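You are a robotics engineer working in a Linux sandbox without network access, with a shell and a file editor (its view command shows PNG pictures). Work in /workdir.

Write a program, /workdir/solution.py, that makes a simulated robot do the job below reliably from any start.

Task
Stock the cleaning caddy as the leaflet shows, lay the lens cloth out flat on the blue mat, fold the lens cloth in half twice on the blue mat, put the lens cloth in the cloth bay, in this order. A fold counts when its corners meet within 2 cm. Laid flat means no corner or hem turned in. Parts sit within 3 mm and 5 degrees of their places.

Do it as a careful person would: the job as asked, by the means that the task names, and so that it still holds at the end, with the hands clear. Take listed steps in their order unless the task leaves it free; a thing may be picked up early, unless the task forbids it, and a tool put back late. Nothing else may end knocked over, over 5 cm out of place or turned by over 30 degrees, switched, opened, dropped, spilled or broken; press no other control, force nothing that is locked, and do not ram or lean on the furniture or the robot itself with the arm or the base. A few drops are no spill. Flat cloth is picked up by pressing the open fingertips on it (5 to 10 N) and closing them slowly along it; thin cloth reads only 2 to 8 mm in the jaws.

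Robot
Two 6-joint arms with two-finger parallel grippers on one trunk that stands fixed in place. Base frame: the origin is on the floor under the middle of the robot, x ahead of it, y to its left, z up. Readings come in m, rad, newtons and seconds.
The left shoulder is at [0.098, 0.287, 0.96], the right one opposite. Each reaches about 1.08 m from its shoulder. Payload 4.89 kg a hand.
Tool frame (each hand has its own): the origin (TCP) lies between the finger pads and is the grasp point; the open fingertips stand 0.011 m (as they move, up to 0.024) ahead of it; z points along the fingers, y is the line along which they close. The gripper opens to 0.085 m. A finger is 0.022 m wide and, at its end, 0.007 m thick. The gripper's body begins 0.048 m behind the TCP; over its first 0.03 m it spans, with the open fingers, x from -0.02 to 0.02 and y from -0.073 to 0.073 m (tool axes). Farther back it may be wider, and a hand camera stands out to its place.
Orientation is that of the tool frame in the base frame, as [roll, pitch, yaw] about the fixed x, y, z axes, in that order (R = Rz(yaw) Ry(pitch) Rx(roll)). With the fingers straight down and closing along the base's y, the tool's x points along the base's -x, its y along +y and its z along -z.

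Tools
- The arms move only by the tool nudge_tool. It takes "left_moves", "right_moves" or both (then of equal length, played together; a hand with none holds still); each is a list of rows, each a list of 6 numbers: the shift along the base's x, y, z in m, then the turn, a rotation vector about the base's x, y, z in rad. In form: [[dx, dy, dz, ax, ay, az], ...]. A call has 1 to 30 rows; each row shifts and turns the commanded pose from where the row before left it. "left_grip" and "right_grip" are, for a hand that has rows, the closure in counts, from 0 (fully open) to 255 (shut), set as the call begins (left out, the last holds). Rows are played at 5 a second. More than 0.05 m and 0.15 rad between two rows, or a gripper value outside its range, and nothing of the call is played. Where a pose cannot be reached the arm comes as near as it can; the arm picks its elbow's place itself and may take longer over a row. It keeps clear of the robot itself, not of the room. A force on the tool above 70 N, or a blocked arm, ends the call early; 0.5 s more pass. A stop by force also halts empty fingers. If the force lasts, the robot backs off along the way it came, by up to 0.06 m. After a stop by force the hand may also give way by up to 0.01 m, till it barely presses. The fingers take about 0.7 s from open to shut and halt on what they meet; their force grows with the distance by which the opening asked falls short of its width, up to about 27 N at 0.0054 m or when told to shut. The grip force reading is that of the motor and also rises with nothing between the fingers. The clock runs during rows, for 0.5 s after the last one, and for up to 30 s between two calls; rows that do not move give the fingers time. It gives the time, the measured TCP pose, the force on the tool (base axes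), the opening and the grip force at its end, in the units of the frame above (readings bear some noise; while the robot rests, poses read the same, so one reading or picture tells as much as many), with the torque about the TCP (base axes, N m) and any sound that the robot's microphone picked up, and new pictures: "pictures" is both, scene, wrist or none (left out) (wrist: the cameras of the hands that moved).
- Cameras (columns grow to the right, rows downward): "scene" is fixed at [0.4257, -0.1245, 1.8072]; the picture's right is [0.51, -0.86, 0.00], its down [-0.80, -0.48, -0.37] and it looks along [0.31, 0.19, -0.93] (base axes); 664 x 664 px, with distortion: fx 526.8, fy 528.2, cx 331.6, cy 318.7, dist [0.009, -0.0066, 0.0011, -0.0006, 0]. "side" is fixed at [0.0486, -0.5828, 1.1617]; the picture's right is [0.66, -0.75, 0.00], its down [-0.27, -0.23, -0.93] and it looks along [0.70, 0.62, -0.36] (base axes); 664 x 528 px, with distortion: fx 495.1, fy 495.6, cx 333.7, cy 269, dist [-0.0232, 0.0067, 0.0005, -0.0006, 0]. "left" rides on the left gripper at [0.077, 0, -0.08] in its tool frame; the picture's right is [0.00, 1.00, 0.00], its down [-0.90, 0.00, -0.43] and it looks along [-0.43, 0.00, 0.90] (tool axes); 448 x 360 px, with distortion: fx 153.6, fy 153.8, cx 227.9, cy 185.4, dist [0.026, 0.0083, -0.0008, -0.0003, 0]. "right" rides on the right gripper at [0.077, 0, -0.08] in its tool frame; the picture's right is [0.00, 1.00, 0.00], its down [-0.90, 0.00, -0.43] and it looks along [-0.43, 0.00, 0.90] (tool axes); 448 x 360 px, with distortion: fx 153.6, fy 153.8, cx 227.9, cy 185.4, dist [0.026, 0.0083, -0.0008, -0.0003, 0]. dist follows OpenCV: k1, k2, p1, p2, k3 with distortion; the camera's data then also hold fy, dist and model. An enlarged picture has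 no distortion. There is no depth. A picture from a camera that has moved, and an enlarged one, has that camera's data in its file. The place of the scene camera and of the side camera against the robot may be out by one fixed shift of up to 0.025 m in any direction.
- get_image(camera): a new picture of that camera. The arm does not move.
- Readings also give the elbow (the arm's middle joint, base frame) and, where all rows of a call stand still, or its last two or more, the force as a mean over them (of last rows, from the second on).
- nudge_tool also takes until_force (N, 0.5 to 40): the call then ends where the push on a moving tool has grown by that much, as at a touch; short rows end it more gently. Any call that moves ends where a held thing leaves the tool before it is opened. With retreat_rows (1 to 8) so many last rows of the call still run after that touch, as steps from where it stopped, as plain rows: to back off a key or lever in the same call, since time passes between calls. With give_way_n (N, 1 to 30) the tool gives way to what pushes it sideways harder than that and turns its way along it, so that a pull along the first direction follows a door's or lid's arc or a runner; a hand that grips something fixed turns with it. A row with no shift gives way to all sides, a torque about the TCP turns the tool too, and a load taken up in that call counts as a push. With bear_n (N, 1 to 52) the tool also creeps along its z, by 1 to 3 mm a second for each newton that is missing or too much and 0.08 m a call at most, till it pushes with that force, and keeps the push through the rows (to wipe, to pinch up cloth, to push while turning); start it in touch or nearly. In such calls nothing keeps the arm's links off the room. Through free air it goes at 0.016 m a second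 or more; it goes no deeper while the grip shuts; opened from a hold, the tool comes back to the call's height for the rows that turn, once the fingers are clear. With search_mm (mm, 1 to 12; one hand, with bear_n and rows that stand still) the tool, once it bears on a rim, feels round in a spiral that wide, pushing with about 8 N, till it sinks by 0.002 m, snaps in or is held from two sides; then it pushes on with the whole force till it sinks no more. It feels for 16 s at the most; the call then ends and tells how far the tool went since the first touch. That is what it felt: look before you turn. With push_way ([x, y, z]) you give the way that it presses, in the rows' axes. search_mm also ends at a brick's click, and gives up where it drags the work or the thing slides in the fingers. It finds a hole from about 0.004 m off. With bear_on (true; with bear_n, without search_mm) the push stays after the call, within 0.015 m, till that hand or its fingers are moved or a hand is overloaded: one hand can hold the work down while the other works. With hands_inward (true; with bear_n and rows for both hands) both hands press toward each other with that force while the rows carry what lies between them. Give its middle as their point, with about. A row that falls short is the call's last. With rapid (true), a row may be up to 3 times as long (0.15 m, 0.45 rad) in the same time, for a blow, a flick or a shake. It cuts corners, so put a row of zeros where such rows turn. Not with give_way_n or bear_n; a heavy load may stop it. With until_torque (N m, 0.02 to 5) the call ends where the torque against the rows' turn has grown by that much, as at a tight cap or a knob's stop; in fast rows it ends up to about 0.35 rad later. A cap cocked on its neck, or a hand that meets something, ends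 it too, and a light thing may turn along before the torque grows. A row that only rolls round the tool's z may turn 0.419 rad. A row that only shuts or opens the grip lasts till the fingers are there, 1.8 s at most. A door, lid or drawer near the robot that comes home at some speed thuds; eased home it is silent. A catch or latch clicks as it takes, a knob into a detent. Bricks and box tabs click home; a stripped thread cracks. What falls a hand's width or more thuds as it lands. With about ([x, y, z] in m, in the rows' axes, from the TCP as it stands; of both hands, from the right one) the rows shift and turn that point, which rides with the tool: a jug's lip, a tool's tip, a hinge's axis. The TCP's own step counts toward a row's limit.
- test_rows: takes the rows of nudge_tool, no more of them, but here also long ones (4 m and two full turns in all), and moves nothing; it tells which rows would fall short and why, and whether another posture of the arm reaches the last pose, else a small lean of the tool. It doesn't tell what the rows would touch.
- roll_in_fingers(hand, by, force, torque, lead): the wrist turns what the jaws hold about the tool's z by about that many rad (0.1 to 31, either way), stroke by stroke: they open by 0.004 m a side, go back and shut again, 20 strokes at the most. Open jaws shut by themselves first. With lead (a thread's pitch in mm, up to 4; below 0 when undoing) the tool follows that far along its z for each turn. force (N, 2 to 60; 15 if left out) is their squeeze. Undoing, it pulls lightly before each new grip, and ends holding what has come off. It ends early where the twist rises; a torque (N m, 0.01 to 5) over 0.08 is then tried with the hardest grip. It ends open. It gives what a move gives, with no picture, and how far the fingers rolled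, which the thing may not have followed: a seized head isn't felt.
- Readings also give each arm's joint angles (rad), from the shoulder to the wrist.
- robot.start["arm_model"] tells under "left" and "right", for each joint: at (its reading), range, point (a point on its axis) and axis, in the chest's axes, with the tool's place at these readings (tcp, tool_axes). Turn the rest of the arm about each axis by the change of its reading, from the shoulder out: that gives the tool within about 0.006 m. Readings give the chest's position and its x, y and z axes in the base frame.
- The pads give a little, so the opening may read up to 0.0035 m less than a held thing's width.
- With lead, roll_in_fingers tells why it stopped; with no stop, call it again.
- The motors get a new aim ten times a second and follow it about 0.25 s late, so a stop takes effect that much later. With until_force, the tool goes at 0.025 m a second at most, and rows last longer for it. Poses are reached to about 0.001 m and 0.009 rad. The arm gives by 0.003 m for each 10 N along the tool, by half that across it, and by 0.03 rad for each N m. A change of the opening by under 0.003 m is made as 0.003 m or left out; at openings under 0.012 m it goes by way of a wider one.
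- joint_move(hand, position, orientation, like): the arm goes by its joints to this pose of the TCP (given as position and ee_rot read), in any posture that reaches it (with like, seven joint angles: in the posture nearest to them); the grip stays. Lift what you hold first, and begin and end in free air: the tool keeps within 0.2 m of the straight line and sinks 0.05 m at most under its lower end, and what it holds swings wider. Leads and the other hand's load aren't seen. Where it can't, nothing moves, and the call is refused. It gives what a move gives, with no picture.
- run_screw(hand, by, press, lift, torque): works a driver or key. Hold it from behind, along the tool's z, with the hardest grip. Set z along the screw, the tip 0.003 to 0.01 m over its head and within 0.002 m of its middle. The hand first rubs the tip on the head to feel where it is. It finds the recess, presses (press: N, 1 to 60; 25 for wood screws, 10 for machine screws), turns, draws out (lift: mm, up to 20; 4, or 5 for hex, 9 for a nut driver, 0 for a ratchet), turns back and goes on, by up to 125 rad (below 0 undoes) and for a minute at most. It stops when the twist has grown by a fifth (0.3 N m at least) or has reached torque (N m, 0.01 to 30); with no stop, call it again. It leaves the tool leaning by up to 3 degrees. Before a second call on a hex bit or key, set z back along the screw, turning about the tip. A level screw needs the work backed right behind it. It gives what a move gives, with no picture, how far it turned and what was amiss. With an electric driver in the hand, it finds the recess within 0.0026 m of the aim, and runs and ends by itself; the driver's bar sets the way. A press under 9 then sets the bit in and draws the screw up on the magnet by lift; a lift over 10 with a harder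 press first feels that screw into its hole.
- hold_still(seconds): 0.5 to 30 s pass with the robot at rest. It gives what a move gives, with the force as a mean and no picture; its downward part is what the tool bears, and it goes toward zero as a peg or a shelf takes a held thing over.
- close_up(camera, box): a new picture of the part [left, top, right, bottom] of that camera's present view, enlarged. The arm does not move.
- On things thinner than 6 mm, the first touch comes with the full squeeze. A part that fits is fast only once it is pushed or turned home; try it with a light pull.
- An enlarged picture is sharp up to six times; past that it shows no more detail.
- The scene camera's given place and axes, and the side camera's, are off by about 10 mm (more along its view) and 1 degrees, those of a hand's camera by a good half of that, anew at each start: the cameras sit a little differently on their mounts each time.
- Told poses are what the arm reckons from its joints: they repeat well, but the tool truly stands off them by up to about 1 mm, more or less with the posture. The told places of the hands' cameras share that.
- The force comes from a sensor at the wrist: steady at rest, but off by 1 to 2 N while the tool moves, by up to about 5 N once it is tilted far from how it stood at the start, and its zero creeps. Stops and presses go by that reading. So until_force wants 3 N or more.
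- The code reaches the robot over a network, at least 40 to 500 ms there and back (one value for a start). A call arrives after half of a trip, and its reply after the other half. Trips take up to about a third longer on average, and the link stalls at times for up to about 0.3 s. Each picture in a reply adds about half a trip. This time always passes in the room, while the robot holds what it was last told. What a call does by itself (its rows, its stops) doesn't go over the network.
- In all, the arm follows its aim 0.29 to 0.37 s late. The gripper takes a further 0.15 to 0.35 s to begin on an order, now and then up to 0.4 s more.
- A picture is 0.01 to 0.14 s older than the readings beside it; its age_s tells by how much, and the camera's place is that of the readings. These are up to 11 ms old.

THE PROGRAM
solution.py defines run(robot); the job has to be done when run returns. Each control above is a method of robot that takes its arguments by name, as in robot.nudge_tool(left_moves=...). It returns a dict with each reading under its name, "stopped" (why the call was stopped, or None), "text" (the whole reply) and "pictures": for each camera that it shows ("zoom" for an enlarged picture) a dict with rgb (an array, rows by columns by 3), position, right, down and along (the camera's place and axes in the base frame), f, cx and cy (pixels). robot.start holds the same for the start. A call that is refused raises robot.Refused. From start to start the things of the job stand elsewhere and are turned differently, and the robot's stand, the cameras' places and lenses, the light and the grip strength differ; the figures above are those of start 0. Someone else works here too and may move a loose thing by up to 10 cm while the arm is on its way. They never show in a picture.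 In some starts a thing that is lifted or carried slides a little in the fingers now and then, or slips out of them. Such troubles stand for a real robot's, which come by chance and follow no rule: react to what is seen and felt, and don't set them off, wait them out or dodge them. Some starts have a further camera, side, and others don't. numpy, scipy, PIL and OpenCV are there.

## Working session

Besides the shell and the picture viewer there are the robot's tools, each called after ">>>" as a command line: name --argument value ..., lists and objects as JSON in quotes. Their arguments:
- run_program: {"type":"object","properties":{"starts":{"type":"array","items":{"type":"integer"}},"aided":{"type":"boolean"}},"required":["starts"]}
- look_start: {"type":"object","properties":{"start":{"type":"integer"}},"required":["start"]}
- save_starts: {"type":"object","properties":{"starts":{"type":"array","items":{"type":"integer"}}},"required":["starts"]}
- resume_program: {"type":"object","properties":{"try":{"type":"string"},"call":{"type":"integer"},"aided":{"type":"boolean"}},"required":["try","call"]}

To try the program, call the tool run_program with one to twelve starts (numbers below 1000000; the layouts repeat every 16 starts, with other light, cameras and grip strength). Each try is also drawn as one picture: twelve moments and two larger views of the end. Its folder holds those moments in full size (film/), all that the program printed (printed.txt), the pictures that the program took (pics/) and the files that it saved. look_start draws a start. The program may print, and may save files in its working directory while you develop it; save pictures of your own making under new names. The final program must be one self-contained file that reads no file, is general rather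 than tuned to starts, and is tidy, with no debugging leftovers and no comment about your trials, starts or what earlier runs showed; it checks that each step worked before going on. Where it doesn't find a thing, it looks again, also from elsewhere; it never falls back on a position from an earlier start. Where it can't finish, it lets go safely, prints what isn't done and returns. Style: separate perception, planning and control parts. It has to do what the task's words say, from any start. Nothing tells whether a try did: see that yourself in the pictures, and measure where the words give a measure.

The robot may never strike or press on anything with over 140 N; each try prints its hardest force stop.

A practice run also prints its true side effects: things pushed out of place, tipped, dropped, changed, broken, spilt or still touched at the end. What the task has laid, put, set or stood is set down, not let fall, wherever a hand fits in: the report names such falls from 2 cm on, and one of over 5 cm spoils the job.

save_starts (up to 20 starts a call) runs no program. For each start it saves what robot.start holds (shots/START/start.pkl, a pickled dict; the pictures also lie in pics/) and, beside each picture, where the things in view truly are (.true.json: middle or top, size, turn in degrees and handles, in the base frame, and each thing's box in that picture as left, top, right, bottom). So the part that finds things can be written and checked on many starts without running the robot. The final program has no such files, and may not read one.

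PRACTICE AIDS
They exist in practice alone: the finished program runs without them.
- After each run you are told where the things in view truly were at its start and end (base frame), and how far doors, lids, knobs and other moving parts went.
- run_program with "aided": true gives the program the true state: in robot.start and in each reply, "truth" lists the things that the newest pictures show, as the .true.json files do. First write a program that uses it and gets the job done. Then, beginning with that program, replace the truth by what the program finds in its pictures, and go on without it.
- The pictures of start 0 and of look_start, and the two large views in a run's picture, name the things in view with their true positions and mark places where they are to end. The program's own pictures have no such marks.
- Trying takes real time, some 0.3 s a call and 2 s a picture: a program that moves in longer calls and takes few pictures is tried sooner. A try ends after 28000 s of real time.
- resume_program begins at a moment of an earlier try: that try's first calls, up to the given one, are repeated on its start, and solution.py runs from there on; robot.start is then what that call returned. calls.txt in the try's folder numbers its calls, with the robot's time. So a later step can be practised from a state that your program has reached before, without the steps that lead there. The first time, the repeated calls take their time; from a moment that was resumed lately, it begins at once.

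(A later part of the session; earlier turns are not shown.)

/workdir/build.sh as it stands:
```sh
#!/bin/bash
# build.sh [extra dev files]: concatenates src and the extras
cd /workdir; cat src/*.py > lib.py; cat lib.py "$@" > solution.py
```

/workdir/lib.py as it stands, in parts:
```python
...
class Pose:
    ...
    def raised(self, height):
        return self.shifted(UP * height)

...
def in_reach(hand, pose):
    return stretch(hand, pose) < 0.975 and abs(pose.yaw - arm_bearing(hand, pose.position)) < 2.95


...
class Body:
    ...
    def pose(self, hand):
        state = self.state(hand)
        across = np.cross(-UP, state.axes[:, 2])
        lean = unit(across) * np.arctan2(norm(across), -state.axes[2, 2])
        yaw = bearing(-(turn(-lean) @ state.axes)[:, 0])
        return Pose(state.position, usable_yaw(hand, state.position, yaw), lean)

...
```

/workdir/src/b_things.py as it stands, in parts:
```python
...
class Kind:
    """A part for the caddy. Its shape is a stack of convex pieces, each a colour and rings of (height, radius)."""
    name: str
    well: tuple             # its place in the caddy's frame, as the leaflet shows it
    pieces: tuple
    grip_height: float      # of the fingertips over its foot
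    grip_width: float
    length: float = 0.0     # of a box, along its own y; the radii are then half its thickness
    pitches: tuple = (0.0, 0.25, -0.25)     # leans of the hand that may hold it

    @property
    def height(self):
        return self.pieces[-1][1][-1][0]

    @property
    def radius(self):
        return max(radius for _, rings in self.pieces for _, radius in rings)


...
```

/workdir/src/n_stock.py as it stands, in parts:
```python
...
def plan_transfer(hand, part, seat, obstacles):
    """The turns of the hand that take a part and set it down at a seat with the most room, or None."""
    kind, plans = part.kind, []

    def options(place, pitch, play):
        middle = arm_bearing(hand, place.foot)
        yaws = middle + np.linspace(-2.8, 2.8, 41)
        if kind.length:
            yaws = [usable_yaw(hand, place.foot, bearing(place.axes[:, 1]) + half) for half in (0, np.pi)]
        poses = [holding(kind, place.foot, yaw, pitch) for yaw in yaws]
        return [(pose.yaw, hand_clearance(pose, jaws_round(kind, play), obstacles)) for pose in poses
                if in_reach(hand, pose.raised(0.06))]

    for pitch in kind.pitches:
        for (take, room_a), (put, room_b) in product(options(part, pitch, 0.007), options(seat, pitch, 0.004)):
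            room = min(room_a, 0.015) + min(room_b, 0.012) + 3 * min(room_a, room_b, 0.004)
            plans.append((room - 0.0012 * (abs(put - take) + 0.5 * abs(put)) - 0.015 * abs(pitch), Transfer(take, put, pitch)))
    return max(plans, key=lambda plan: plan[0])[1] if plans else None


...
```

```bash
cd /workdir && cat src/t_stock.py dev/dbg.py dev/e17.py dev/t9.py
```

```text
# ---------------------------------------------------------------- the job: getting to know the bench

DOWN = [0.0, 0.0, -1.0]


class Bench:
    """What is known of the things on the bench, and the looks that bring it up to date."""

    def __init__(self, body):
        self.body = body
        self.mat = None
        self.caddy = None
        self.loose = {}
        self.stocked = []

    @property
    def height(self):
        return self.mat[3] - MAT_THICKNESS

    def point(self, x, y, z=0.0):
        """A point given from the middle of the mat."""
        return placed([x, y, z], self.mat, self.mat[3])

    def on_bench(self, point):
        x, y, _ = local(point, self.mat)
        return -0.25 < x < 0.3 and abs(y) < 0.8

    def obstacles(self, without=None):
        parts = [*self.loose.values(), *map(self.caddy.seated, self.stocked)]
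        return [part for part in parts if part.kind is not without]

    def measure(self):
        """Find the mat, and from it and the fingers how the cameras truly sit."""
        body = self.body
        for _ in range(3):
            body.park()
            self.mat = find_mat(body.view("scene"))
            if self.mat is None:
                continue
            views = [body.view("scene", self.point(0, 0), 0.3)]
            for x, y, z, yaw in ((-0.12, 0.22, 0.26, -1.4), (-0.1, 0.17, 0.22, 0.0), (-0.1, 0.14, 0.22, 1.4)):
                body.move({hand: [Pose(self.point(x, SIDE[hand] * y, z), SIDE[hand] * yaw)] for hand in HANDS},
                          {hand: STROKE for hand in HANDS}, rest=1)
                views += [body.view(hand) for hand in HANDS]
            if calibrate(views, self.mat, body.mounts) > 0.12:
                return
        raise Trouble("the blue mat was not found")

    def look_for_caddy(self):
        body = self.body
        body.park()
        for attempt in range(3):
            rough = search_caddy(body.view("scene"), self.point(0, -0.25), (0.22, 0.45), self.mat[3] + CADDY_HEIGHT - 0.001, self.stocked)
            caddy = fit_caddy(rough, body.view("scene", rough.point(0, 0), 0.22), 0.004, self.stocked)
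            if caddy.score > 0.7:
                self.caddy = caddy
                return
            view = self.look_down("right", self.point(-0.1, -0.2 * attempt))
            caddy = search_caddy(view, self.point(0, -0.25), (0.22, 0.45), rough.top, self.stocked)
            body.park()
            if caddy.score > 0.6:
                self.caddy = caddy
                return
        raise Trouble("the caddy was not found")

    def look_down(self, hand, point, yaw=np.pi * 0.9):
        """A hand's picture of the bench round a point, from high above it."""
        self.body.move({hand: [tips_at(hand, at(point, self.height + 0.25), SIDE[hand] * -yaw)]}, {hand: STROKE}, rest=1)
        return self.body.view(hand)

    def check_caddy(self, view):
        """Bring the caddy's pose up to date from a hand's view; tells whether it was seen."""
        caddy = fit_caddy(self.caddy, view, 0.008, self.stocked)
        if caddy.score < 0.45:
            caddy = search_caddy(view, self.caddy.pose, (0.13, 0.13), self.caddy.top, self.stocked)
        if caddy.score >= 0.45:
            self.caddy = caddy
        return caddy.score >= 0.45

    def beside_caddy(self, point):
        return self.on_bench(point) and caddy_gap(self.caddy.pose, point[None]) > 0.005

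    def look_for_parts(self):
        """Find all parts that are not in the caddy: by the scene camera, then from the hand."""
        wanted = [kind for kind in KINDS if kind not in self.stocked]
        self.body.park()
        views = [self.body.view("scene", self.point(-0.02, 0.4), 0.3)]
        self.loose = survey(wanted, views, self.height, self.beside_caddy)
        for look in (lambda: self.body.view("scene", self.point(0, 0), 0.3),
                     lambda: self.body.view("scene", self.point(0, -0.4), 0.3),
                     lambda: self.look_down("left", self.point(-0.1, 0.25)),
                     lambda: self.look_down("left", self.point(-0.1, 0.5))):
            if len(self.loose) == len(wanted):
                break
            views.append(look())
            self.loose = survey(wanted, views, self.height, self.beside_caddy)

    def cloth_points(self):
        view = self.body.view("scene")
        outlines = blobs(view.likeness("yellow") > 0.6, 300)
        return view.on_plane(outlines[0], self.height + 0.01) if outlines else np.zeros((0, 3))


# ---------------------------------------------------------------- the job: stocking the caddy

def move_caddy(body, bench, goal, slack):
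    """Take the caddy by a wall with the right hand and bring it to a pose."""
    for _ in range(5):
        if norm((bench.caddy.pose - goal)[:2]) < slack and abs(wrap(bench.caddy.pose[2] - goal[2])) < 10 * slack:
            return
        for _ in range(3):
            before = bench.caddy
            plan = plan_drag("right", before, caddy_route(before.pose, goal, bench.mat), bench.stocked, bench.obstacles())
            if plan is None:
                raise Trouble("no grip on the caddy is free")
            poses, width, opening = plan
            body.move({"right": [tips_at("right", poses[0].tip + UP * 0.13, poses[0].yaw, poses[0].lean)]}, {"right": opening}, rest=1)
            if not bench.check_caddy(body.view("right")):
                bench.look_for_caddy()
            elif norm((bench.caddy.pose - before.pose)[:2]) < 0.01:
                break
        poses, width, opening = plan_drag("right", bench.caddy, caddy_route(bench.caddy.pose, goal, bench.mat), bench.stocked, bench.obstacles())
        body.move({"right": [poses[0].raised(0.03)]}, {"right": opening}, step=0.03)
        if not body.move({"right": poses[:1]}, until_force=8):
            body.jaws({"right": 0.0})
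            log('grip',body.opening('right'),width)
            if abs(body.opening("right") - width) < 0.005:
                lift = 0.004 if width > 0.01 else 0.001
                body.move({"right": [pose.raised(lift) for pose in poses]}, step=0.032, spin=0.13)
                log('dragged',body.force('right'),body.readings['right_wrist_torque'],body.opening('right'))
                body.move({"right": [at_height(body.pose("right"), poses[0].position[2])]}, step=0.003)
            body.jaws({"right": opening})
        now = body.pose("right")
        body.move({"right": [now.raised(0.03), tips_at("right", now.tip + UP * 0.13, now.yaw, now.lean)]})
        bench.look_for_caddy()
        cad(bench,'after drag',goal)
    raise Trouble("the caddy could not be brought to its place")


def at_height(pose, z):
    return pose.raised(z - pose.position[2])


def hover_over(body, bench, pose, opening):
    """Go over all that stands on the bench to a place above a pose."""
    now, ceiling = body.pose("left"), bench.height + 0.155
    ceiling = min(ceiling, max(part.foot[2] + part.kind.height for part in bench.obstacles()) + 0.025)
    way = [tips_at("left", at(p.tip, max(ceiling, p.tip[2])), p.yaw, p.lean) for p in (now, pose)]
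    return body.move({"left": way}, {"left": opening}, rest=1)


def take_part(body, bench, kind):
    """Grip a part with the left hand; gives the plan for its transfer, or None if it was not where it was thought."""
    part = bench.loose[kind]
    plan = plan_transfer("left", part, bench.caddy.seated(kind), bench.obstacles(kind))
    if plan is None:
        raise Trouble(f"the {kind.name} or its well is out of reach")
    hover_over(body, bench, holding(kind, part.foot, plan.take_yaw, plan.pitch), jaws_round(kind))
    seen = locate(part, body.view("left", part.foot + UP * kind.height / 2, 0.075), 0.012)
    err(seen,'seen'); log('  plan',plan,hand_clearance(holding(kind, part.foot, plan.take_yaw, plan.pitch),jaws_round(kind),bench.obstacles(kind)))
    if seen.score < SURE:
        return None
    bench.loose[kind] = seen
    if kind.length:
        plan.take_yaw += wrap(bearing(seen.axes[:, 1]) - plan.take_yaw, np.pi / 2)
    grip = holding(kind, seen.foot, plan.take_yaw, plan.pitch)
    body.move({"left": [at_height(grip, body.pose("left").position[2] - 0.012), grip]}, step=0.025)
    body.jaws({"left": 0.0})
    log('  grip',body.opening('left'),body.readings['left_finger_force'],body.force('left'),body.pose('left').position-grip.position)
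    if abs(body.opening("left") - kind.grip_width) > 0.005 + 0.01:
        body.jaws({"left": jaws_round(kind)})
        return None
    return plan


def put_part(body, bench, kind, plan):
    """Carry the held part to its well and stand it in; tells whether it went home."""
    start = bench.loose.pop(kind).foot
    seat = bench.caddy.seated(kind)
    way = carry_way(kind, plan, start, seat.foot, bench.caddy.top + 0.012, bench.obstacles())
    log('  carry at',way[0].position[2],max(stretch('left',p) for p in way))
    over = holding(kind, at(seat.foot, bench.caddy.top + 0.012), plan.put_yaw, plan.pitch)
    stopped = body.move({"left": way[:1] + way[2:-1:2] + [way[-1], over]}, step=0.042, spin=0.31/2.2, rest=1)
    if stopped or body.opening("left") < kind.grip_width / 2:
        return False
    ok=bench.check_caddy(body.view("left")); cad(bench,'  wrist %s'%ok); body.view("left", over.position - UP * 0.04, 0.07)
    seat = bench.caddy.seated(kind)
    if kind.length:
        plan.put_yaw += wrap(bench.caddy.pose[2] + np.pi / 2 - plan.put_yaw, np.pi / 2)
    home = holding(kind, seat.foot, plan.put_yaw, plan.pitch)
    log('  held off',np.array(TRUTH[kind.name]['centre'])-UP*kind.height/2-(body.pose('left').position-home.position+seat.foot),TRUTH[kind.name]['tilt'])
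    body.move({"left": [home.raised(WELL_DEPTH + 0.005)]}, step=0.01)
    body.move({"left": [home.raised(-0.004)]}, step=0.005, until_force=4)
    log('  depth left',body.pose('left').position-home.position,body.force('left'))
    if body.pose("left").position[2] - home.position[2] > 0.012:
        body.stay(["left"], 3, bear_n=8, search_mm=5, push_way=DOWN)
        log('  searched',body.pose('left').position-home.position,body.force('left'))
        if body.pose("left").position[2] - home.position[2] > 0.005:
            body.move({"left": [at_height(body.pose("left"), home.position[2] - 0.004)]}, step=0.005, until_force=5)
    body.jaws({"left": jaws_round(kind, 0.004)})
    body.move({"left": [body.pose("left").raised(kind.height - kind.grip_height + 0.02)]}, step=0.03, rest=1)
    seen = locate(seat, body.view("left", seat.foot + UP * kind.height * 0.7, 0.075), 0.004)
    err(seen,'  seated'); log('  off seat',seen.foot-seat.foot)
    bench.stocked.append(kind)
    return True


def stock_caddy(body, bench):
    bench.look_for_caddy()
    bench.look_for_parts()
    cad(bench,'first'); [err(p,'survey') for p in bench.loose.values()]
    occupied = np.vstack([bench.cloth_points()] + [part.ring(0, part.kind.radius) for part in bench.loose.values()])
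    move_caddy(body, bench, stocking_place(bench.mat, occupied), 0.02)
    for kind in KINDS:
        for _ in range(4):
            if kind not in bench.loose:
                bench.look_for_parts()
            plan = kind in bench.loose and take_part(body, bench, kind)
            if plan and put_part(body, bench, kind, plan):
                break
            log('FAILED',kind.name)
            bench.look_for_parts()
    bench.look_for_caddy()
    move_caddy(body, bench, np.array([*bench.point(-0.05, -0.44)[:2], bench.mat[2]]), 0.025)


import builtins, os, pickle, time
np.set_printoptions(precision=4, suppress=True, linewidth=170)
_log=open('log.txt','w')
def log(*a): builtins.print(*a,file=_log,flush=True)
def variant(): return int(os.getcwd().split('start')[-1].split('_')[0])//16
TRUTH={}; CLOCK=[0,0]
class Spy:
    def __init__(s,r): s._r=r; s.start=r.start; s.Refused=r.Refused; s._n(r.start)
    def _n(s,x):
        for t in x.get('truth') or []: TRUTH[t['name']]=t
        if 'clock' in x: CLOCK[0]=x['clock']
        if x.get('stopped'): log('   [%d %.0f] stopped:'%(CLOCK[1],CLOCK[0]),x['stopped'][:150])
        s.text=x.get('text','')
        if 'short' in s.text and not x.get('stopped'): log('   [%d] text:'%CLOCK[1],s.text[:400].replace('\n',' '))
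        return x
    def __getattr__(s,n):
        f=getattr(s._r,n)
        def g(**k): CLOCK[1]+=1; return s._n(f(**k))
        return g
def own(): return np.array(TRUTH['lens cloth']['own_corners'])
def cl(tag=''):
    t=TRUTH['lens cloth']; log('[%d %.0f]'%(CLOCK[1],CLOCK[0]),tag,'cloth',t['own_corners'],t.get('lies_open'),t.get('top_z'))
def save(name,v): cv2.imwrite(name+'.png',v.rgb[:,:,::-1].astype(np.uint8))
def topview(v,P,rad,z=0.744,n=500):
    a=np.linspace(rad,-rad,n); X,Y=np.meshgrid(P[0]+a,P[1]+a,indexing='ij')
    return v.sample(v.pixel(np.stack([X,Y,X*0+z],-1))).astype(np.uint8)
def top(b,name,P,rad=0.25):
    v=b.view('scene',P,rad*1.2); cl(name); cv2.imwrite(name+'.png',topview(v,P,rad)[:,:,::-1])
def wz(b,name,h='left'): save(name,b.view(h,b.tip(h),0.05))
def err(p,tag):
    t=TRUTH[p.kind.name]; log('[%d %.0f]'%(CLOCK[1],CLOCK[0]),tag,p.kind.name,'%.2f'%p.score,np.round((p.foot+p.axes[:,2]*p.kind.height/2-t['centre'])*1000,1),'tilt',t['tilt'])
def cad(b,tag,goal=None):
    t=TRUTH['cleaning caddy']; c=b.caddy
    log('[%d %.0f]'%(CLOCK[1],CLOCK[0]),tag,'caddy %.2f'%c.score,c.pose,'top %.4f'%c.top,'err',np.round((c.pose[:2]-t['centre'][:2])*1000,1),round(np.degrees(c.pose[2])-t['yaw'],1),goal)
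VIEWS=[]
_view=Body.view
def _v(self,camera,*a):
    v=_view(self,camera,*a); VIEWS.append((CLOCK[1],camera,v,dict(TRUTH))); return v
Body.view=_v
def dump(bench=None):
    out=[dict(call=c,camera=k,rgb=v.rgb.astype(np.uint8),position=v.told_place,right=v.told_axes[:,0],down=v.told_axes[:,1],along=v.told_axes[:,2],f=v.focal[0],fy=v.focal[1],cx=v.centre[0]+.5,cy=v.centre[1]+.5,dist=v.dist,mount=v.mount,hand=v.hand and (v.hand.position,v.hand.axes,v.hand.opening),truth=t) for c,k,v,t in VIEWS]
    pickle.dump(dict(views=out,mat=bench and bench.mat),open('views.pkl','wb'))
def sample_clearance(robot,b):
    rng=np.random.default_rng(variant()*16+int(os.getcwd().split('start')[-1])); out=[]
    for k in range(120):
        m=np.array([rng.uniform(0.7,0.9),rng.uniform(-0.2,0.2),rng.uniform(0.76,0.95)]); a=rng.uniform(-0.1,np.pi+0.1); sep=rng.choice([0.09,0.12,0.2,0.27])
        g={h:tips_at(h,m+SIDE[h]*heading(a)*sep/2,usable_yaw(h,m,a-np.pi*(h=='left')+rng.choice([0,0,0,np.pi])),leaning(heading(rng.uniform(0,6.3)),rng.choice([0,0.2,0.4]))) for h in HANDS}
        if not all(in_reach(h,g[h]) for h in HANDS): continue
        rows=b.rows_for({h:[g[h].shifted([-0.05,SIDE[h]*0.25,0.0]),g[h]] for h in HANDS},1,1.2)
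        n=len(rows['left']); rows={h:rows[h][:-1]+[rows[h][-1]/10]*10 for h in HANDS}
        t=robot.test_rows(**{h+'_moves':[r.tolist() for r in x] for h,x in rows.items()})['text']
        out.append((n-1,{h:(g[h].position,g[h].yaw,g[h].lean) for h in HANDS},t))
    pickle.dump(out,open('clear.pkl','wb'))
def run(robot):
    global KINDS
    import dataclasses
    robot=Spy(robot); body=Body(robot); bench=Bench(body); n=int(os.getcwd().split('start')[-1])
    if n%3==1: KINDS=(dataclasses.replace(KINDS[0],grip_height=0.054,grip_width=0.046),)+KINDS[1:]
    if n%3==2: KINDS=(dataclasses.replace(KINDS[0],grip_height=0.036,grip_width=0.048,pitches=(-0.6,)),)+KINDS[1:]
    try:
        bench.measure(); log(bench.mat,TRUTH['blue mat']['top'])
        stock_caddy(body,bench)
    except Trouble as e: log('TROUBLE',e)
    finally: dump(bench)
    if n%4==0: body.park(); sample_clearance(robot,body)
import sys; sys.path.insert(0,'/workdir')
from lib import *
import json,time
np.set_printoptions(precision=3,suppress=True,linewidth=170)
for s in range(16):
    T={t['name']:t for t in json.load(open(f'/workdir/shots/{s}/pics/000_scene.true.json'))['things']}
    mat=np.array([*T['blue mat']['top'][:2],0,0.742]); c=T['cleaning caddy']; cad=Caddy(np.array([*c['centre'][:2],np.radians(c['yaw'])]),0.772)
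    loose={k:Part(k,at(T[k.name]['centre'],0.74),about_z(np.radians(T[k.name]['yaw']+90))) for k in KINDS if k.name in T}
    occ=np.vstack([np.array(T['lens cloth']['corners'])]+[p.ring(0,p.kind.radius) for p in loose.values()]); t0=time.time()
    g=stocking_place(mat,occ); r=caddy_route(cad.pose,g,mat); p=plan_drag('right',cad,r,[],list(loose.values())); 
    print(s,g-mat[:3],len(r)+1,len(p[0]),p[1],'%.2fs'%(time.time()-t0),end=' | '); cad=Caddy(g,0.772); st=[]; t0=time.time()
    for k in list(loose):
        part=loose.pop(k); ob=list(loose.values())+st; seat=cad.seated(k); pl=plan_transfer('left',part,seat,ob)
        if pl is None: print('NONE',end=' '); continue
        w=carry_way(k,pl,part.foot,seat.foot,0.784,ob)
        print('%.0f/%.0f p%.1f s%.2f'%(1000*min(.099,hand_clearance(holding(k,part.foot,pl.take_yaw,pl.pitch),jaws_round(k),ob)),1000*min(.099,hand_clearance(holding(k,seat.foot,pl.put_yaw,pl.pitch),jaws_round(k,.004),ob)),pl.pitch,max(stretch('left',q) for q in w)),end=', '); st.append(seat)
    g=np.array([mat[0]-0.05,mat[1]-0.44,0]); r=caddy_route(cad.pose,g,mat); p=plan_drag('right',cad,r,KINDS,st); print(len(r)+1,len(p[0]),'%.1fs'%(time.time()-t0))
```

```bash
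cd /workdir && cat src/e_mat.py src/f_parts.py src/g_caddy.py; python3 dev/t9.py
```

```text
# ---------------------------------------------------------------- perception: the mat and the cameras' mounts

def find_mat(view):
    """The mat's rough pose and height, from the blue square on the bench, or None."""
    red, blue = tint(cv2.GaussianBlur(view.rgb, (0, 0), 1.0))
    for outline in blobs((blue - red > 0.6) & (blue > 0.15), 2000):
        centre, size, degrees = cv2.minAreaRect(view.on_plane(outline, BENCH_HEIGHT)[:, :2].astype(np.float32))
        if 0.75 * MAT < min(size) and max(size) < 1.25 * MAT:
            return np.array([*centre, wrap(np.radians(degrees), np.pi / 4), BENCH_HEIGHT])
    return None


def pad_edges(view):
    """The open finger pads' free edges as a hand's camera sees them: points and directions."""
    points, directions = [], []
    for side in (-1, 1):
        y = side * view.hand.opening / 2
        for a, b in (([0.007, y, PAD_END], [-0.007, y, PAD_END]), ([-FINGER / 2, y, 0.003], [-FINGER / 2, y, -0.022])):
            points.append(np.linspace(a, b, 8))
            directions.append(np.tile(side * unit(np.subtract(b, a)), (8, 1)))
    return view.hand.position + np.vstack(points) @ view.hand.axes.T, np.vstack(directions) @ view.hand.axes.T


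def calibrate(views, mat, mounts):
    """Fit the mat (x, y, yaw, z) and the cameras' mounts, in place, to the edges of the mat and of the finger pads.

    Gives the least share of the mat's outline that a view confirms.
    """
    outline, directions = along_outline(rectangle(0, 0, (MAT, MAT), 0), 0.012)
    spread = np.concatenate([[1.0] * 4] + [MOUNT_ERROR[name] for name in mounts])
    state = np.concatenate([np.zeros(4)] + list(mounts.values()))
    origin = mat.copy()

    def apply(values):
        mat[:] = origin + values[:4]
        for k, mount in enumerate(mounts.values()):
            mount[:] = values[4 + 6 * k:10 + 6 * k]
        return placed(outline, mat, mat[3])

    def residuals(values, sightings):
        points = apply(values)
        misses = [edges.misses(points if pads is None else pads, found)[clear] / noise
                  for edges, pads, found, clear, noise in sightings]
        return np.concatenate([np.arcsinh(np.concatenate(misses)), values / spread])

    for reach, pad_reach in ((0.045, 0), (0.02, 0), (0.008, 12), (0.004, 5), (0.003, 2.5)):
        points, sightings = apply(state), []
        for view in views:
            pixels = max(2.5, reach * view.scale(at(mat, mat[3])))
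            edges = Edges(view, points, directions @ about_z(mat[2]).T, pixels, sense=(-1, 0, 1))
            sightings.append((edges, None, *edges.best(0.15), max(0.3, pixels / 12)))
            if view.hand and pad_reach:
                pads, ways = pad_edges(view)
                edges = Edges(view, pads, ways, pad_reach, sense=(-0.2, -0.3, -0.5))
                sightings.append((edges, pads, *edges.best(0.2), 0.3))
        state = least_squares(residuals, state, x_scale=spread.clip(0, 0.02), args=(sightings,), max_nfev=8).x
    points = apply(state)
    return min(np.mean(clear & (abs(edges.misses(points, found)) < 1))
               for edges, pads, found, clear, _ in sightings if pads is None)


# ---------------------------------------------------------------- perception: the parts

SURE = 0.45     # the least score of a true match


@dataclass
class Part:
    kind: Kind
    foot: np.ndarray
    axes: np.ndarray = field(default_factory=lambda: np.eye(3))
    score: float = 0.0

    def ring(self, height, radius, count=32):
        if self.kind.length:
            points = along_outline(rectangle(0, 0, (2 * radius, self.kind.length), height), 0.004)[0]
            points = np.vstack([points, rectangle(0, 0, (2 * radius, self.kind.length), height)])
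        else:
            points = circle(0, 0, radius, height, count)
        return self.foot + points @ self.axes.T

    def pieces(self):
        return [(colour, np.vstack([self.ring(*ring) for ring in rings])) for colour, rings in self.kind.pieces]

    def distance(self, points):
        """How far points lie outside the part."""
        x, y, z = np.moveaxis((points - self.foot) @ self.axes, -1, 0)
        gaps = []
        for _, rings in self.kind.pieces:
            radius = max(radius for _, radius in rings)
            aside = np.maximum(abs(x) - radius, abs(y) - self.kind.length / 2) if self.kind.length else np.hypot(x, y) - radius
            beyond = np.maximum(rings[0][0] - z, z - rings[-1][0])
            gaps.append(np.where((aside > 0) & (beyond > 0), np.hypot(aside, beyond), np.maximum(aside, beyond)))
        return np.min(gaps, axis=0)

    def moved(self, twist):
        """The part after a shift and a turn about its foot."""
        return Part(self.kind, self.foot + twist[:3], turn(twist[3:]) @ self.axes)


def drawing(part, view):
    """The part's pieces as the view sees them, farthest first: colour, outline in space, outline in the picture."""
    pieces = part.pieces()
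    if (view.place - part.foot) @ part.axes[:, 2] < 0:
        pieces.reverse()
    drawn = []
    for colour, points in pieces:
        pixels = view.pixel(points).astype(np.float32)
        hull = cv2.convexHull(pixels, returnPoints=False)[:, 0]
        drawn.append((colour, points[hull], pixels[hull]))
    return drawn


def covered(pixels, hull, margin=0.3):
    sides = np.roll(hull, -1, axis=0) - hull
    ways = pixels[:, None] - hull
    return np.all(sides[:, 0] * ways[..., 1] - sides[:, 1] * ways[..., 0] > -margin * norm(sides), axis=1)


def visible_outline(part, view):
    """Points and directions of the edges between the part's colours and round it."""
    drawn, points, directions = drawing(part, view), [], []
    for k, (colour, outline, hull) in enumerate(drawn):
        spots, ways = spread_along(outline, hull, 0.003 * view.scale(part.foot))
        pixels = view.pixel(spots)
        free = np.ones(len(spots), bool)
        for j, (other, _, other_hull) in enumerate(drawn):
            if j > k or (j < k and other == colour):
                free &= ~covered(pixels, other_hull, 0.3 if j > k else -0.5)
        points.append(spots[free])
        directions.append(ways[free])
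    return np.vstack(points), np.vstack(directions)


def spread_along(outline, pixels, step):
    """Points of a closed outline that lie `step` pixels apart in the picture, and its direction there."""
    lengths = np.r_[0, np.cumsum(norm(np.roll(pixels, -1, axis=0) - pixels))]
    marks = np.arange(step / 2, lengths[-1], step)
    side = np.searchsorted(lengths, marks) - 1
    ways = np.roll(outline, -1, axis=0)[side] - outline[side]
    return outline[side] + ways * ((marks - lengths[side]) / np.diff(lengths)[side])[:, None], unit(ways)


def paint(part, view):
    """Pixels spread over the part, and the colour that each should have."""
    drawn = drawing(part, view)
    corners = np.vstack([hull for _, _, hull in drawn])
    step = 0.0025 * view.scale(part.foot)
    low, high = corners.min(axis=0), corners.max(axis=0)
    pixels = np.stack(np.meshgrid(*(np.arange(a, b, step) for a, b in zip(low, high))), axis=-1).reshape(-1, 2)
    colours = np.full(len(pixels), "", object)
    for colour, _, hull in drawn:
        colours[covered(pixels, hull)] = colour
    keep = colours != ""
    return pixels[keep], colours[keep]


def match_colours(part, view, reach):
    """The part at the place within reach where the picture has its colours best, with that as its score."""
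    pixels, colours = paint(part, view)
    middle = part.foot + part.axes[:, 2] * part.kind.height * 0.7
    steps = np.linspace(-reach, reach, 2 * int(np.ceil(reach / 0.0035)) + 1)
    shifts = np.stack(np.meshgrid(steps, steps, [0.0]), axis=-1).reshape(-1, 3)
    offsets = view.pixel(middle + shifts) - view.pixel(middle)
    scores, total = np.zeros(len(shifts)), 1e-9
    for colour in set(colours):
        own = pixels[colours == colour]
        weight = np.sqrt(len(own))
        own = own[::len(own) // 50 + 1] + offsets[:, None]
        scores += weight * (view.sample(own, view.likeness(colour)) * view.shows(own)).mean(axis=1)
        total += weight
    best = scores.argmax()
    return Part(part.kind, part.foot + shifts[best], part.axes, scores[best] / total)


def locate(guess, view, reach):
    """The part near a guess, by its colours and then its edges; the score is high only where both fit."""
    part = match_colours(guess, view, reach) if reach > 0.005 else guess
    turns = part.kind.length or part.axes[2, 2] < 0.5
    motions = np.eye(6)[[0, 1, 5] if turns else [0, 1]]
    for share in (1.0, 0.3):
        twist, support = align(view, *visible_outline(part, view), part.foot, motions,
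                               share * np.array([0.006, 0.006, 0.15])[:len(motions)])
        part = part.moved(twist)
    part.score = support * match_colours(part, view, 0.0).score
    return part


def colour_spots(view, colour, width, count):
    """The pixels round which a colour stands out most in patches of about that width."""
    likeness = cv2.resize(view.likeness(colour), None, fx=0.5, fy=0.5, interpolation=cv2.INTER_AREA)
    spots = cv2.GaussianBlur(likeness, (0, 0), width / 8) - cv2.GaussianBlur(likeness, (0, 0), width / 3)
    peaks = np.argwhere((spots == cv2.dilate(spots, np.ones((int(width / 2) | 1,) * 2))) & (spots > 0.06))
    return peaks[np.argsort(-spots[tuple(peaks.T)])[:count], ::-1] * 2 + 0.5


def standing(kind, spot, bench):
    yaws = np.arange(0, np.pi, np.pi / 12) if kind.length else [0.0]
    return [Part(kind, at(spot, bench), about_z(yaw)) for yaw in yaws]


def search(kind, view, bench, allowed, attitudes=standing):
    """The best match for a part anywhere in the view where `allowed` holds, or None."""
    width = 0.03 * view.scale(view.on_plane(view.size / 2, bench))
    marks = {colour: rings[-1][0] - 0.004 for colour, rings in kind.pieces if colour not in ("metal", "glass")}
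    rough = []
    for colour, height in marks.items():
        height = height if attitudes is standing else kind.radius
        spots = [spot for spot in view.on_plane(colour_spots(view, colour, width, 20), bench + height) if allowed(spot)]
        for spot in spots[:8 // len(marks) + 2]:
            guesses = attitudes(kind, spot, bench)
            rough.append(max((match_colours(guess, view, 0.025) for guess in guesses), key=lambda part: part.score))
            if colour == "white" and attitudes is standing:
                rough.append(match_colours(guesses[0], view, 0.0))
    rough.sort(key=lambda part: -part.score)
    found = [locate(part, view, 0.005) for part in rough[:10] if part.score > 0.4]
    return max((part for part in found if allowed(part.foot)), key=lambda part: part.score, default=None)


def survey(kinds, views, bench, allowed):
    """Where these kinds stand, the plainest first, each keeping the others off its place."""
    found = {}

    def free(spot):
        return allowed(spot) and all(norm((spot - part.foot)[:2]) > 0.025 for part in found.values())

    for kind in sorted(kinds, key=lambda kind: sum(colour == "white" for colour, _ in kind.pieces)):
        parts = [search(kind, view, bench, free) for view in views]
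        part = max(filter(None, parts), key=lambda part: part.score, default=None)
        if part and part.score > SURE:
            found[kind] = part
    return found


# ---------------------------------------------------------------- perception: the caddy

@dataclass
class Caddy:
    pose: np.ndarray    # x, y, yaw
    top: float
    score: float = 0.0

    def point(self, x, y, depth=0.0):
        return placed([x, y, -depth], self.pose, self.top)

    def seated(self, kind):
        return Part(kind, self.point(*kind.well, WELL_DEPTH), about_z(self.pose[2]))


def caddy_outline(step, filled=()):
    """Points and directions of the edges on the caddy's top, in its own frame."""
    shapes = [rectangle(0, 0, CADDY, 0), rectangle(0, BAY_MIDDLE, BAY, 0)]
    pieces = [along_outline(shape, 2 * step) for shape in shapes]
    for kind in KINDS:
        if kind in filled:
            continue
        if kind.length:
            rim = rectangle(*kind.well, (2 * kind.radius + 0.002, kind.length + 0.002), -0.001)
        else:
            rim = circle(*kind.well, kind.radius + 0.0012, -0.001, int(2 * np.pi * kind.radius / step))
        pieces.append(along_outline(rim, step))
    return np.vstack([points for points, _ in pieces]), np.vstack([directions for _, directions in pieces])


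def fit_caddy(guess, view, reach, filled=()):
    """The caddy near a guess, by the edges on its top."""
    points, directions = caddy_outline(0.005, filled)
    caddy = guess
    for motions, reaches in (([0, 1, 5], [reach, reach, 7 * reach]), ([0, 1, 5, 2], [0.0015, 0.0015, 0.01, 0.0007])):
        twist, score = align(view, placed(points, caddy.pose, caddy.top), directions @ about_z(caddy.pose[2]).T,
                             caddy.point(0, 0), np.eye(6)[motions], reaches)
        caddy = Caddy(caddy.pose + twist[[0, 1, 5]], caddy.top + twist[2], score)
    return caddy


def search_caddy(view, middle, span, top, filled=()):
    """The best match for the caddy with its middle within `span` (x, y) of a point."""
    cell, margin, turns = 0.002, 0.2, 12
    xs, ys = (middle[k] + np.arange(-span[k] - margin, span[k] + margin, cell) for k in (0, 1))
    pixels = view.pixel(np.stack(np.meshgrid(xs, ys, [top], indexing="ij"), axis=-1)[:, :, 0])
    plan = cv2.GaussianBlur(np.log(view.sample(pixels).mean(axis=-1) + 20), (0, 0), 0.7)
    along_x, along_y = np.gradient(plan)
    steps = []
    for angle in np.arange(turns) * np.pi / turns:
        across = abs(along_y * np.cos(angle) - along_x * np.sin(angle))
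        along = abs(along_x * np.cos(angle) + along_y * np.sin(angle))
        step = np.tanh(np.maximum(across - 2 * along, 0) / 0.04) * view.shows(pixels)
        steps.append(np.ascontiguousarray(cv2.dilate(step.astype(np.float32), np.ones((4, 4)))[::2, ::2]))
    points, directions = caddy_outline(0.012, filled)
    edge = int(margin / cell / 2)
    rows, columns = np.array(steps[0].shape) - 2 * edge
    guesses = []
    for yaw in np.arange(0, 2 * np.pi, np.pi / 45):
        cells = np.rint(placed(points, (0, 0, yaw))[:, :2] / cell / 2).astype(int) + edge
        kinds = np.rint((np.arctan2(directions[:, 1], directions[:, 0]) + yaw) / np.pi * turns).astype(int) % turns
        votes = sum(steps[k][i:i + rows, j:j + columns] for k, (i, j) in zip(kinds, cells))
        i, j = np.unravel_index(votes.argmax(), votes.shape)
        guesses.append(Caddy(np.array([xs[2 * (i + edge)], ys[2 * (j + edge)], wrap(yaw)]), top, votes[i, j]))
    guesses.sort(key=lambda caddy: -caddy.score)
    return max((fit_caddy(guess, view, 0.007, filled) for guess in guesses[:4]), key=lambda caddy: caddy.score)

0 [-0.11 -0.04  0.  ] 10 10 0.0235 0.02s | 53/99 p0.0 s0.86, 26/26 p0.0 s0.78, 78/39 p0.0 s0.80, 28/14 p0.0 s0.88, 41/9 p0.0 s0.81, 73/14 p0.0 s0.77, 99/6 p0.0 s0.93, 15 15 0.8s
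1 [-0.11  0.02  0.  ] 15 15 0.004 0.03s | 67/71 p0.0 s0.91, 26/26 p0.0 s0.80, 17/37 p0.0 s0.87, 31/18 p0.0 s0.89, 60/9 p0.0 s0.84, 99/12 p0.0 s0.86, 34/6 p0.0 s0.96, 17 17 0.8s
2 [-0.11 -0.02  0.  ] 14 14 0.0235 0.02s | 38/99 p0.0 s0.95, 17/25 p0.0 s0.85, 33/39 p0.0 s0.78, 82/13 p0.0 s0.94, 99/9 p0.0 s0.94, 77/14 p0.0 s0.84, 99/6 p-0.2 s0.96, 16 16 0.8s
3 [-0.11  0.02  0.  ] 37 27 0.0235 0.03s | 43/83 p0.0 s0.96, 44/26 p0.0 s0.87, 25/39 p0.0 s0.89, 20/13 p0.0 s0.94, 19/9 p0.0 s0.89, 99/13 p0.0 s0.85, 44/6 p-0.2 s0.97, 17 17 0.8s
4 [-0.11 -0.02  0.  ] 24 24 0.0235 0.03s | 72/98 p0.0 s0.90, 30/26 p0.0 s0.80, 16/32 p0.0 s0.85, 18/12 p0.0 s0.89, 58/9 p0.0 s0.83, 99/13 p0.0 s0.79, 99/6 p0.0 s0.95, 16 16 0.8s
5 [-0.11 -0.02  0.  ] 30 30 0.0235 0.03s | 40/99 p0.0 s0.90, 25/26 p0.0 s0.80, 36/39 p0.0 s0.81, 48/12 p0.0 s0.90, 41/9 p0.0 s0.83, 70/13 p0.0 s0.79, 99/6 p0.0 s0.95, 16 16 0.8s
6 [-0.11 -0.04  0.  ] 38 38 0.004 0.03s | 69/99 p0.0 s0.84, 21/14 p0.0 s0.77, 29/39 p0.0 s0.76, 19/16 p0.0 s0.84, 58/9 p0.0 s0.78, 19/12 p0.0 s0.74, 52/6 p0.0 s0.91, 15 15 0.8s
7 [-0.07 -0.06  0.3 ] 33 30 0.0235 0.03s | 51/69 p0.2 s0.92, 18/26 p0.0 s0.93, 32/13 p0.0 s0.88, 99/9 p-0.2 s0.97, 21/10 p0.0 s0.97, 35/14 p0.0 s0.95, NONE 14 14 0.7s
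8 [-0.11 -0.02  0.  ] 19 19 0.0235 0.03s | 89/85 p0.0 s0.90, 17/25 p0.0 s0.80, 59/39 p0.0 s0.75, 99/12 p0.0 s0.90, 38/9 p0.0 s0.83, 61/13 p0.0 s0.82, 99/6 p0.0 s0.95, 16 16 0.8s
9 [-0.11 -0.02  0.  ] 23 23 0.0235 0.03s | 59/93 p0.0 s0.90, 22/26 p0.0 s0.80, 27/39 p0.0 s0.74, 23/12 p0.0 s0.89, 28/9 p0.0 s0.83, 70/13 p0.0 s0.81, 59/6 p0.0 s0.95, 16 16 0.8s
10 [-0.11 -0.04  0.  ] 32 32 0.0235 0.03s | 81/99 p0.0 s0.88, 16/26 p0.0 s0.80, 16/36 p0.0 s0.71, 37/14 p0.0 s0.87, 56/9 p0.0 s0.81, 44/14 p0.0 s0.77, 99/6 p0.0 s0.93, 15 15 0.9s
11 [-0.11  0.    0.  ] 13 13 0.0235 0.03s | 79/77 p0.0 s0.94, 28/26 p0.0 s0.86, 18/21 p0.0 s0.85, 52/14 p0.0 s0.92, 21/10 p0.0 s0.87, 27/13 p0.0 s0.83, 99/6 p0.0 s0.99, 16 16 0.8s
12 [-0.11 -0.04  0.  ] 13 13 0.0235 0.03s | 38/99 p0.0 s0.86, 16/24 p0.0 s0.75, 15/25 p0.0 s0.73, 82/16 p0.0 s0.84, 20/9 p0.0 s0.78, 56/12 p0.0 s0.74, 99/6 p0.0 s0.91, 15 15 0.8s
13 [-0.11 -0.02  0.  ] 32 32 0.0235 0.03s | 99/88 p0.0 s0.90, 16/15 p0.0 s0.80, 24/39 p0.0 s0.73, 82/12 p0.0 s0.89, 16/9 p0.0 s0.88, 35/13 p0.0 s0.81, 54/6 p0.0 s0.95, 16 16 0.8s
14 [-0.11 -0.02  0.  ] 27 27 0.0235 0.03s | 58/92 p0.0 s0.88, 21/23 p0.0 s0.80, 17/32 p0.0 s0.74, 33/12 p0.0 s0.89, 42/9 p0.0 s0.83, 99/13 p0.0 s0.79, 99/6 p0.0 s0.95, 16 16 0.8s
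15 [-0.11  0.    0.  ] 35 26 0.0235 0.03s | 59/66 p0.0 s0.97, 34/26 p0.0 s0.89, 24/39 p0.0 s0.80, 21/12 p0.0 s0.96, 21/9 p0.0 s0.90, 99/13 p0.0 s0.86, 70/6 p0.2 s0.98, 16 16 0.8s
```

View /workdir/start0/pics/000_scene.png

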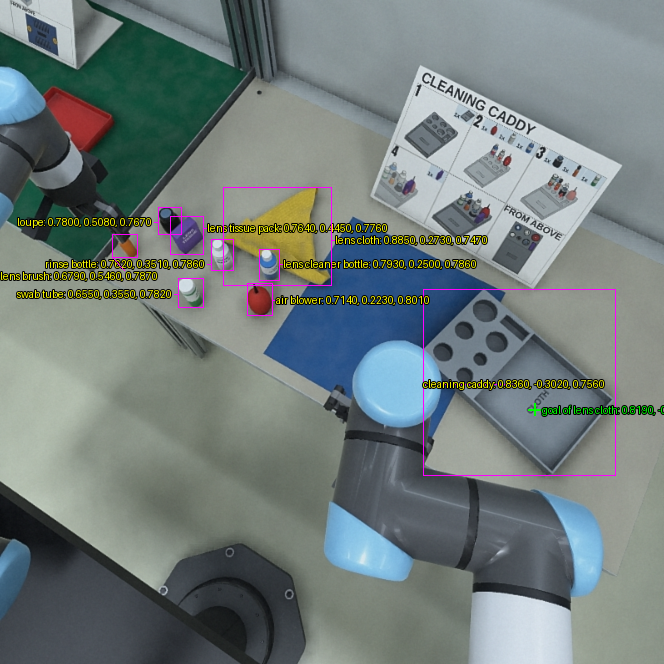

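```bash
cd /workdir && python3 - <<'E'
import re
p='src/b_things.py'; s=open(p).read()
s=s.replace("pitches: tuple = (0.0, 0.25, -0.25)     # leans of the hand that may hold it","pitches: tuple = (0.0, 0.25, -0.25, 0.5, -0.5)     # leans of the hand that may hold it")
open(p,'w').write(s)
p='src/n_stock.py'; s=open(p).read()
s=s.replace("if in_reach(hand, pose.raised(0.06))]","if in_reach(hand, pose.raised(0.11))]")
s=s.replace("""    for pitch in kind.pitches:
        for (take""","""    for pitch in kind.pitches:
        if plans and abs(pitch) > 0.3:
            break
        for (take""")
open(p,'w').write(s)
E
./build.sh dev/dbg.py dev/e17.py; python3 dev/t9.py
```

```text
0 [-0.11 -0.04  0.  ] 10 10 0.0235 0.02s | 53/99 p0.0 s0.86, 26/26 p0.0 s0.78, 78/39 p0.0 s0.80, 28/14 p0.0 s0.88, 41/9 p0.0 s0.81, 73/14 p0.0 s0.77, 99/6 p0.0 s0.93, 15 15 0.8s
1 [-0.11  0.02  0.  ] 15 15 0.004 0.03s | 67/71 p0.0 s0.91, 26/26 p0.0 s0.80, 17/37 p0.0 s0.87, 31/18 p0.0 s0.89, 60/9 p0.0 s0.84, 99/12 p0.0 s0.86, 34/6 p0.0 s0.96, 17 17 0.8s
2 [-0.11 -0.02  0.  ] 14 14 0.0235 0.03s | 38/99 p0.0 s0.95, 17/25 p0.0 s0.85, 33/39 p0.0 s0.78, 82/13 p0.0 s0.94, 99/9 p0.0 s0.94, 77/14 p0.0 s0.84, 99/6 p-0.2 s0.96, 16 16 0.8s
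3 [-0.11  0.02  0.  ] 37 27 0.0235 0.03s | 43/83 p0.0 s0.96, 44/26 p0.0 s0.87, 25/39 p0.0 s0.89, 20/13 p0.0 s0.94, 19/9 p0.0 s0.89, 99/13 p0.0 s0.85, 44/6 p-0.2 s0.97, 17 17 0.8s
4 [-0.11 -0.02  0.  ] 24 24 0.0235 0.03s | 72/98 p0.0 s0.90, 30/26 p0.0 s0.80, 16/32 p0.0 s0.85, 18/12 p0.0 s0.89, 58/9 p0.0 s0.83, 99/13 p0.0 s0.79, 99/6 p0.0 s0.95, 16 16 0.8s
5 [-0.11 -0.02  0.  ] 30 30 0.0235 0.03s | 40/99 p0.0 s0.90, 25/26 p0.0 s0.80, 36/39 p0.0 s0.81, 48/12 p0.0 s0.90, 41/9 p0.0 s0.83, 70/13 p0.0 s0.79, 99/6 p0.0 s0.95, 16 16 0.8s
6 [-0.11 -0.04  0.  ] 38 38 0.004 0.03s | 69/99 p0.0 s0.84, 21/14 p0.0 s0.77, 29/39 p0.0 s0.76, 19/16 p0.0 s0.84, 58/9 p0.0 s0.78, 19/12 p0.0 s0.74, 52/6 p0.0 s0.91, 15 15 0.8s
7 [-0.07 -0.06  0.3 ] 33 30 0.0235 0.03s | 51/69 p0.2 s0.92, 18/26 p0.0 s0.93, 32/13 p0.0 s0.88, 99/9 p-0.2 s0.97, 21/10 p0.0 s0.97, 35/14 p0.0 s0.95, 99/6 p0.5 s0.94, 14 14 0.7s
8 [-0.11 -0.02  0.  ] 19 19 0.0235 0.03s | 89/85 p0.0 s0.90, 17/25 p0.0 s0.80, 59/39 p0.0 s0.75, 99/12 p0.0 s0.90, 38/9 p0.0 s0.83, 61/13 p0.0 s0.82, 99/6 p0.0 s0.95, 16 16 0.8s
9 [-0.11 -0.02  0.  ] 23 23 0.0235 0.03s | 59/93 p0.0 s0.90, 22/26 p0.0 s0.80, 27/39 p0.0 s0.74, 23/12 p0.0 s0.89, 28/9 p0.0 s0.83, 70/13 p0.0 s0.81, 59/6 p0.0 s0.95, 16 16 0.8s
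10 [-0.11 -0.04  0.  ] 32 32 0.0235 0.03s | 81/99 p0.0 s0.88, 16/26 p0.0 s0.80, 16/36 p0.0 s0.71, 37/14 p0.0 s0.87, 56/9 p0.0 s0.81, 44/14 p0.0 s0.77, 99/6 p0.0 s0.93, 15 15 0.8s
11 [-0.11  0.    0.  ] 13 13 0.0235 0.02s | 79/77 p0.0 s0.94, 28/26 p0.0 s0.86, 18/21 p0.0 s0.85, 52/14 p0.0 s0.92, 21/10 p0.0 s0.87, 27/13 p0.0 s0.83, 99/6 p0.2 s0.95, 16 16 0.8s
12 [-0.11 -0.04  0.  ] 13 13 0.0235 0.02s | 38/99 p0.0 s0.86, 16/24 p0.0 s0.75, 15/25 p0.0 s0.73, 82/16 p0.0 s0.84, 20/9 p0.0 s0.78, 56/12 p0.0 s0.74, 99/6 p0.0 s0.91, 15 15 0.8s
13 [-0.11 -0.02  0.  ] 32 32 0.0235 0.03s | 99/88 p0.0 s0.90, 16/15 p0.0 s0.80, 24/39 p0.0 s0.73, 82/12 p0.0 s0.89, 16/9 p0.0 s0.88, 35/13 p0.0 s0.81, 54/6 p0.0 s0.95, 16 16 0.7s
14 [-0.11 -0.02  0.  ] 27 27 0.0235 0.03s | 58/92 p0.0 s0.88, 21/23 p0.0 s0.80, 17/32 p0.0 s0.74, 33/12 p0.0 s0.89, 42/9 p0.0 s0.83, 99/13 p0.0 s0.79, 99/6 p0.0 s0.95, 16 16 0.8s
15 [-0.11  0.    0.  ] 35 26 0.0235 0.03s | 59/66 p0.0 s0.97, 34/26 p0.0 s0.89, 24/39 p0.0 s0.80, 21/12 p0.0 s0.96, 21/9 p0.0 s0.90, 99/13 p0.0 s0.86, 70/6 p0.2 s0.98, 16 16 0.7s
```

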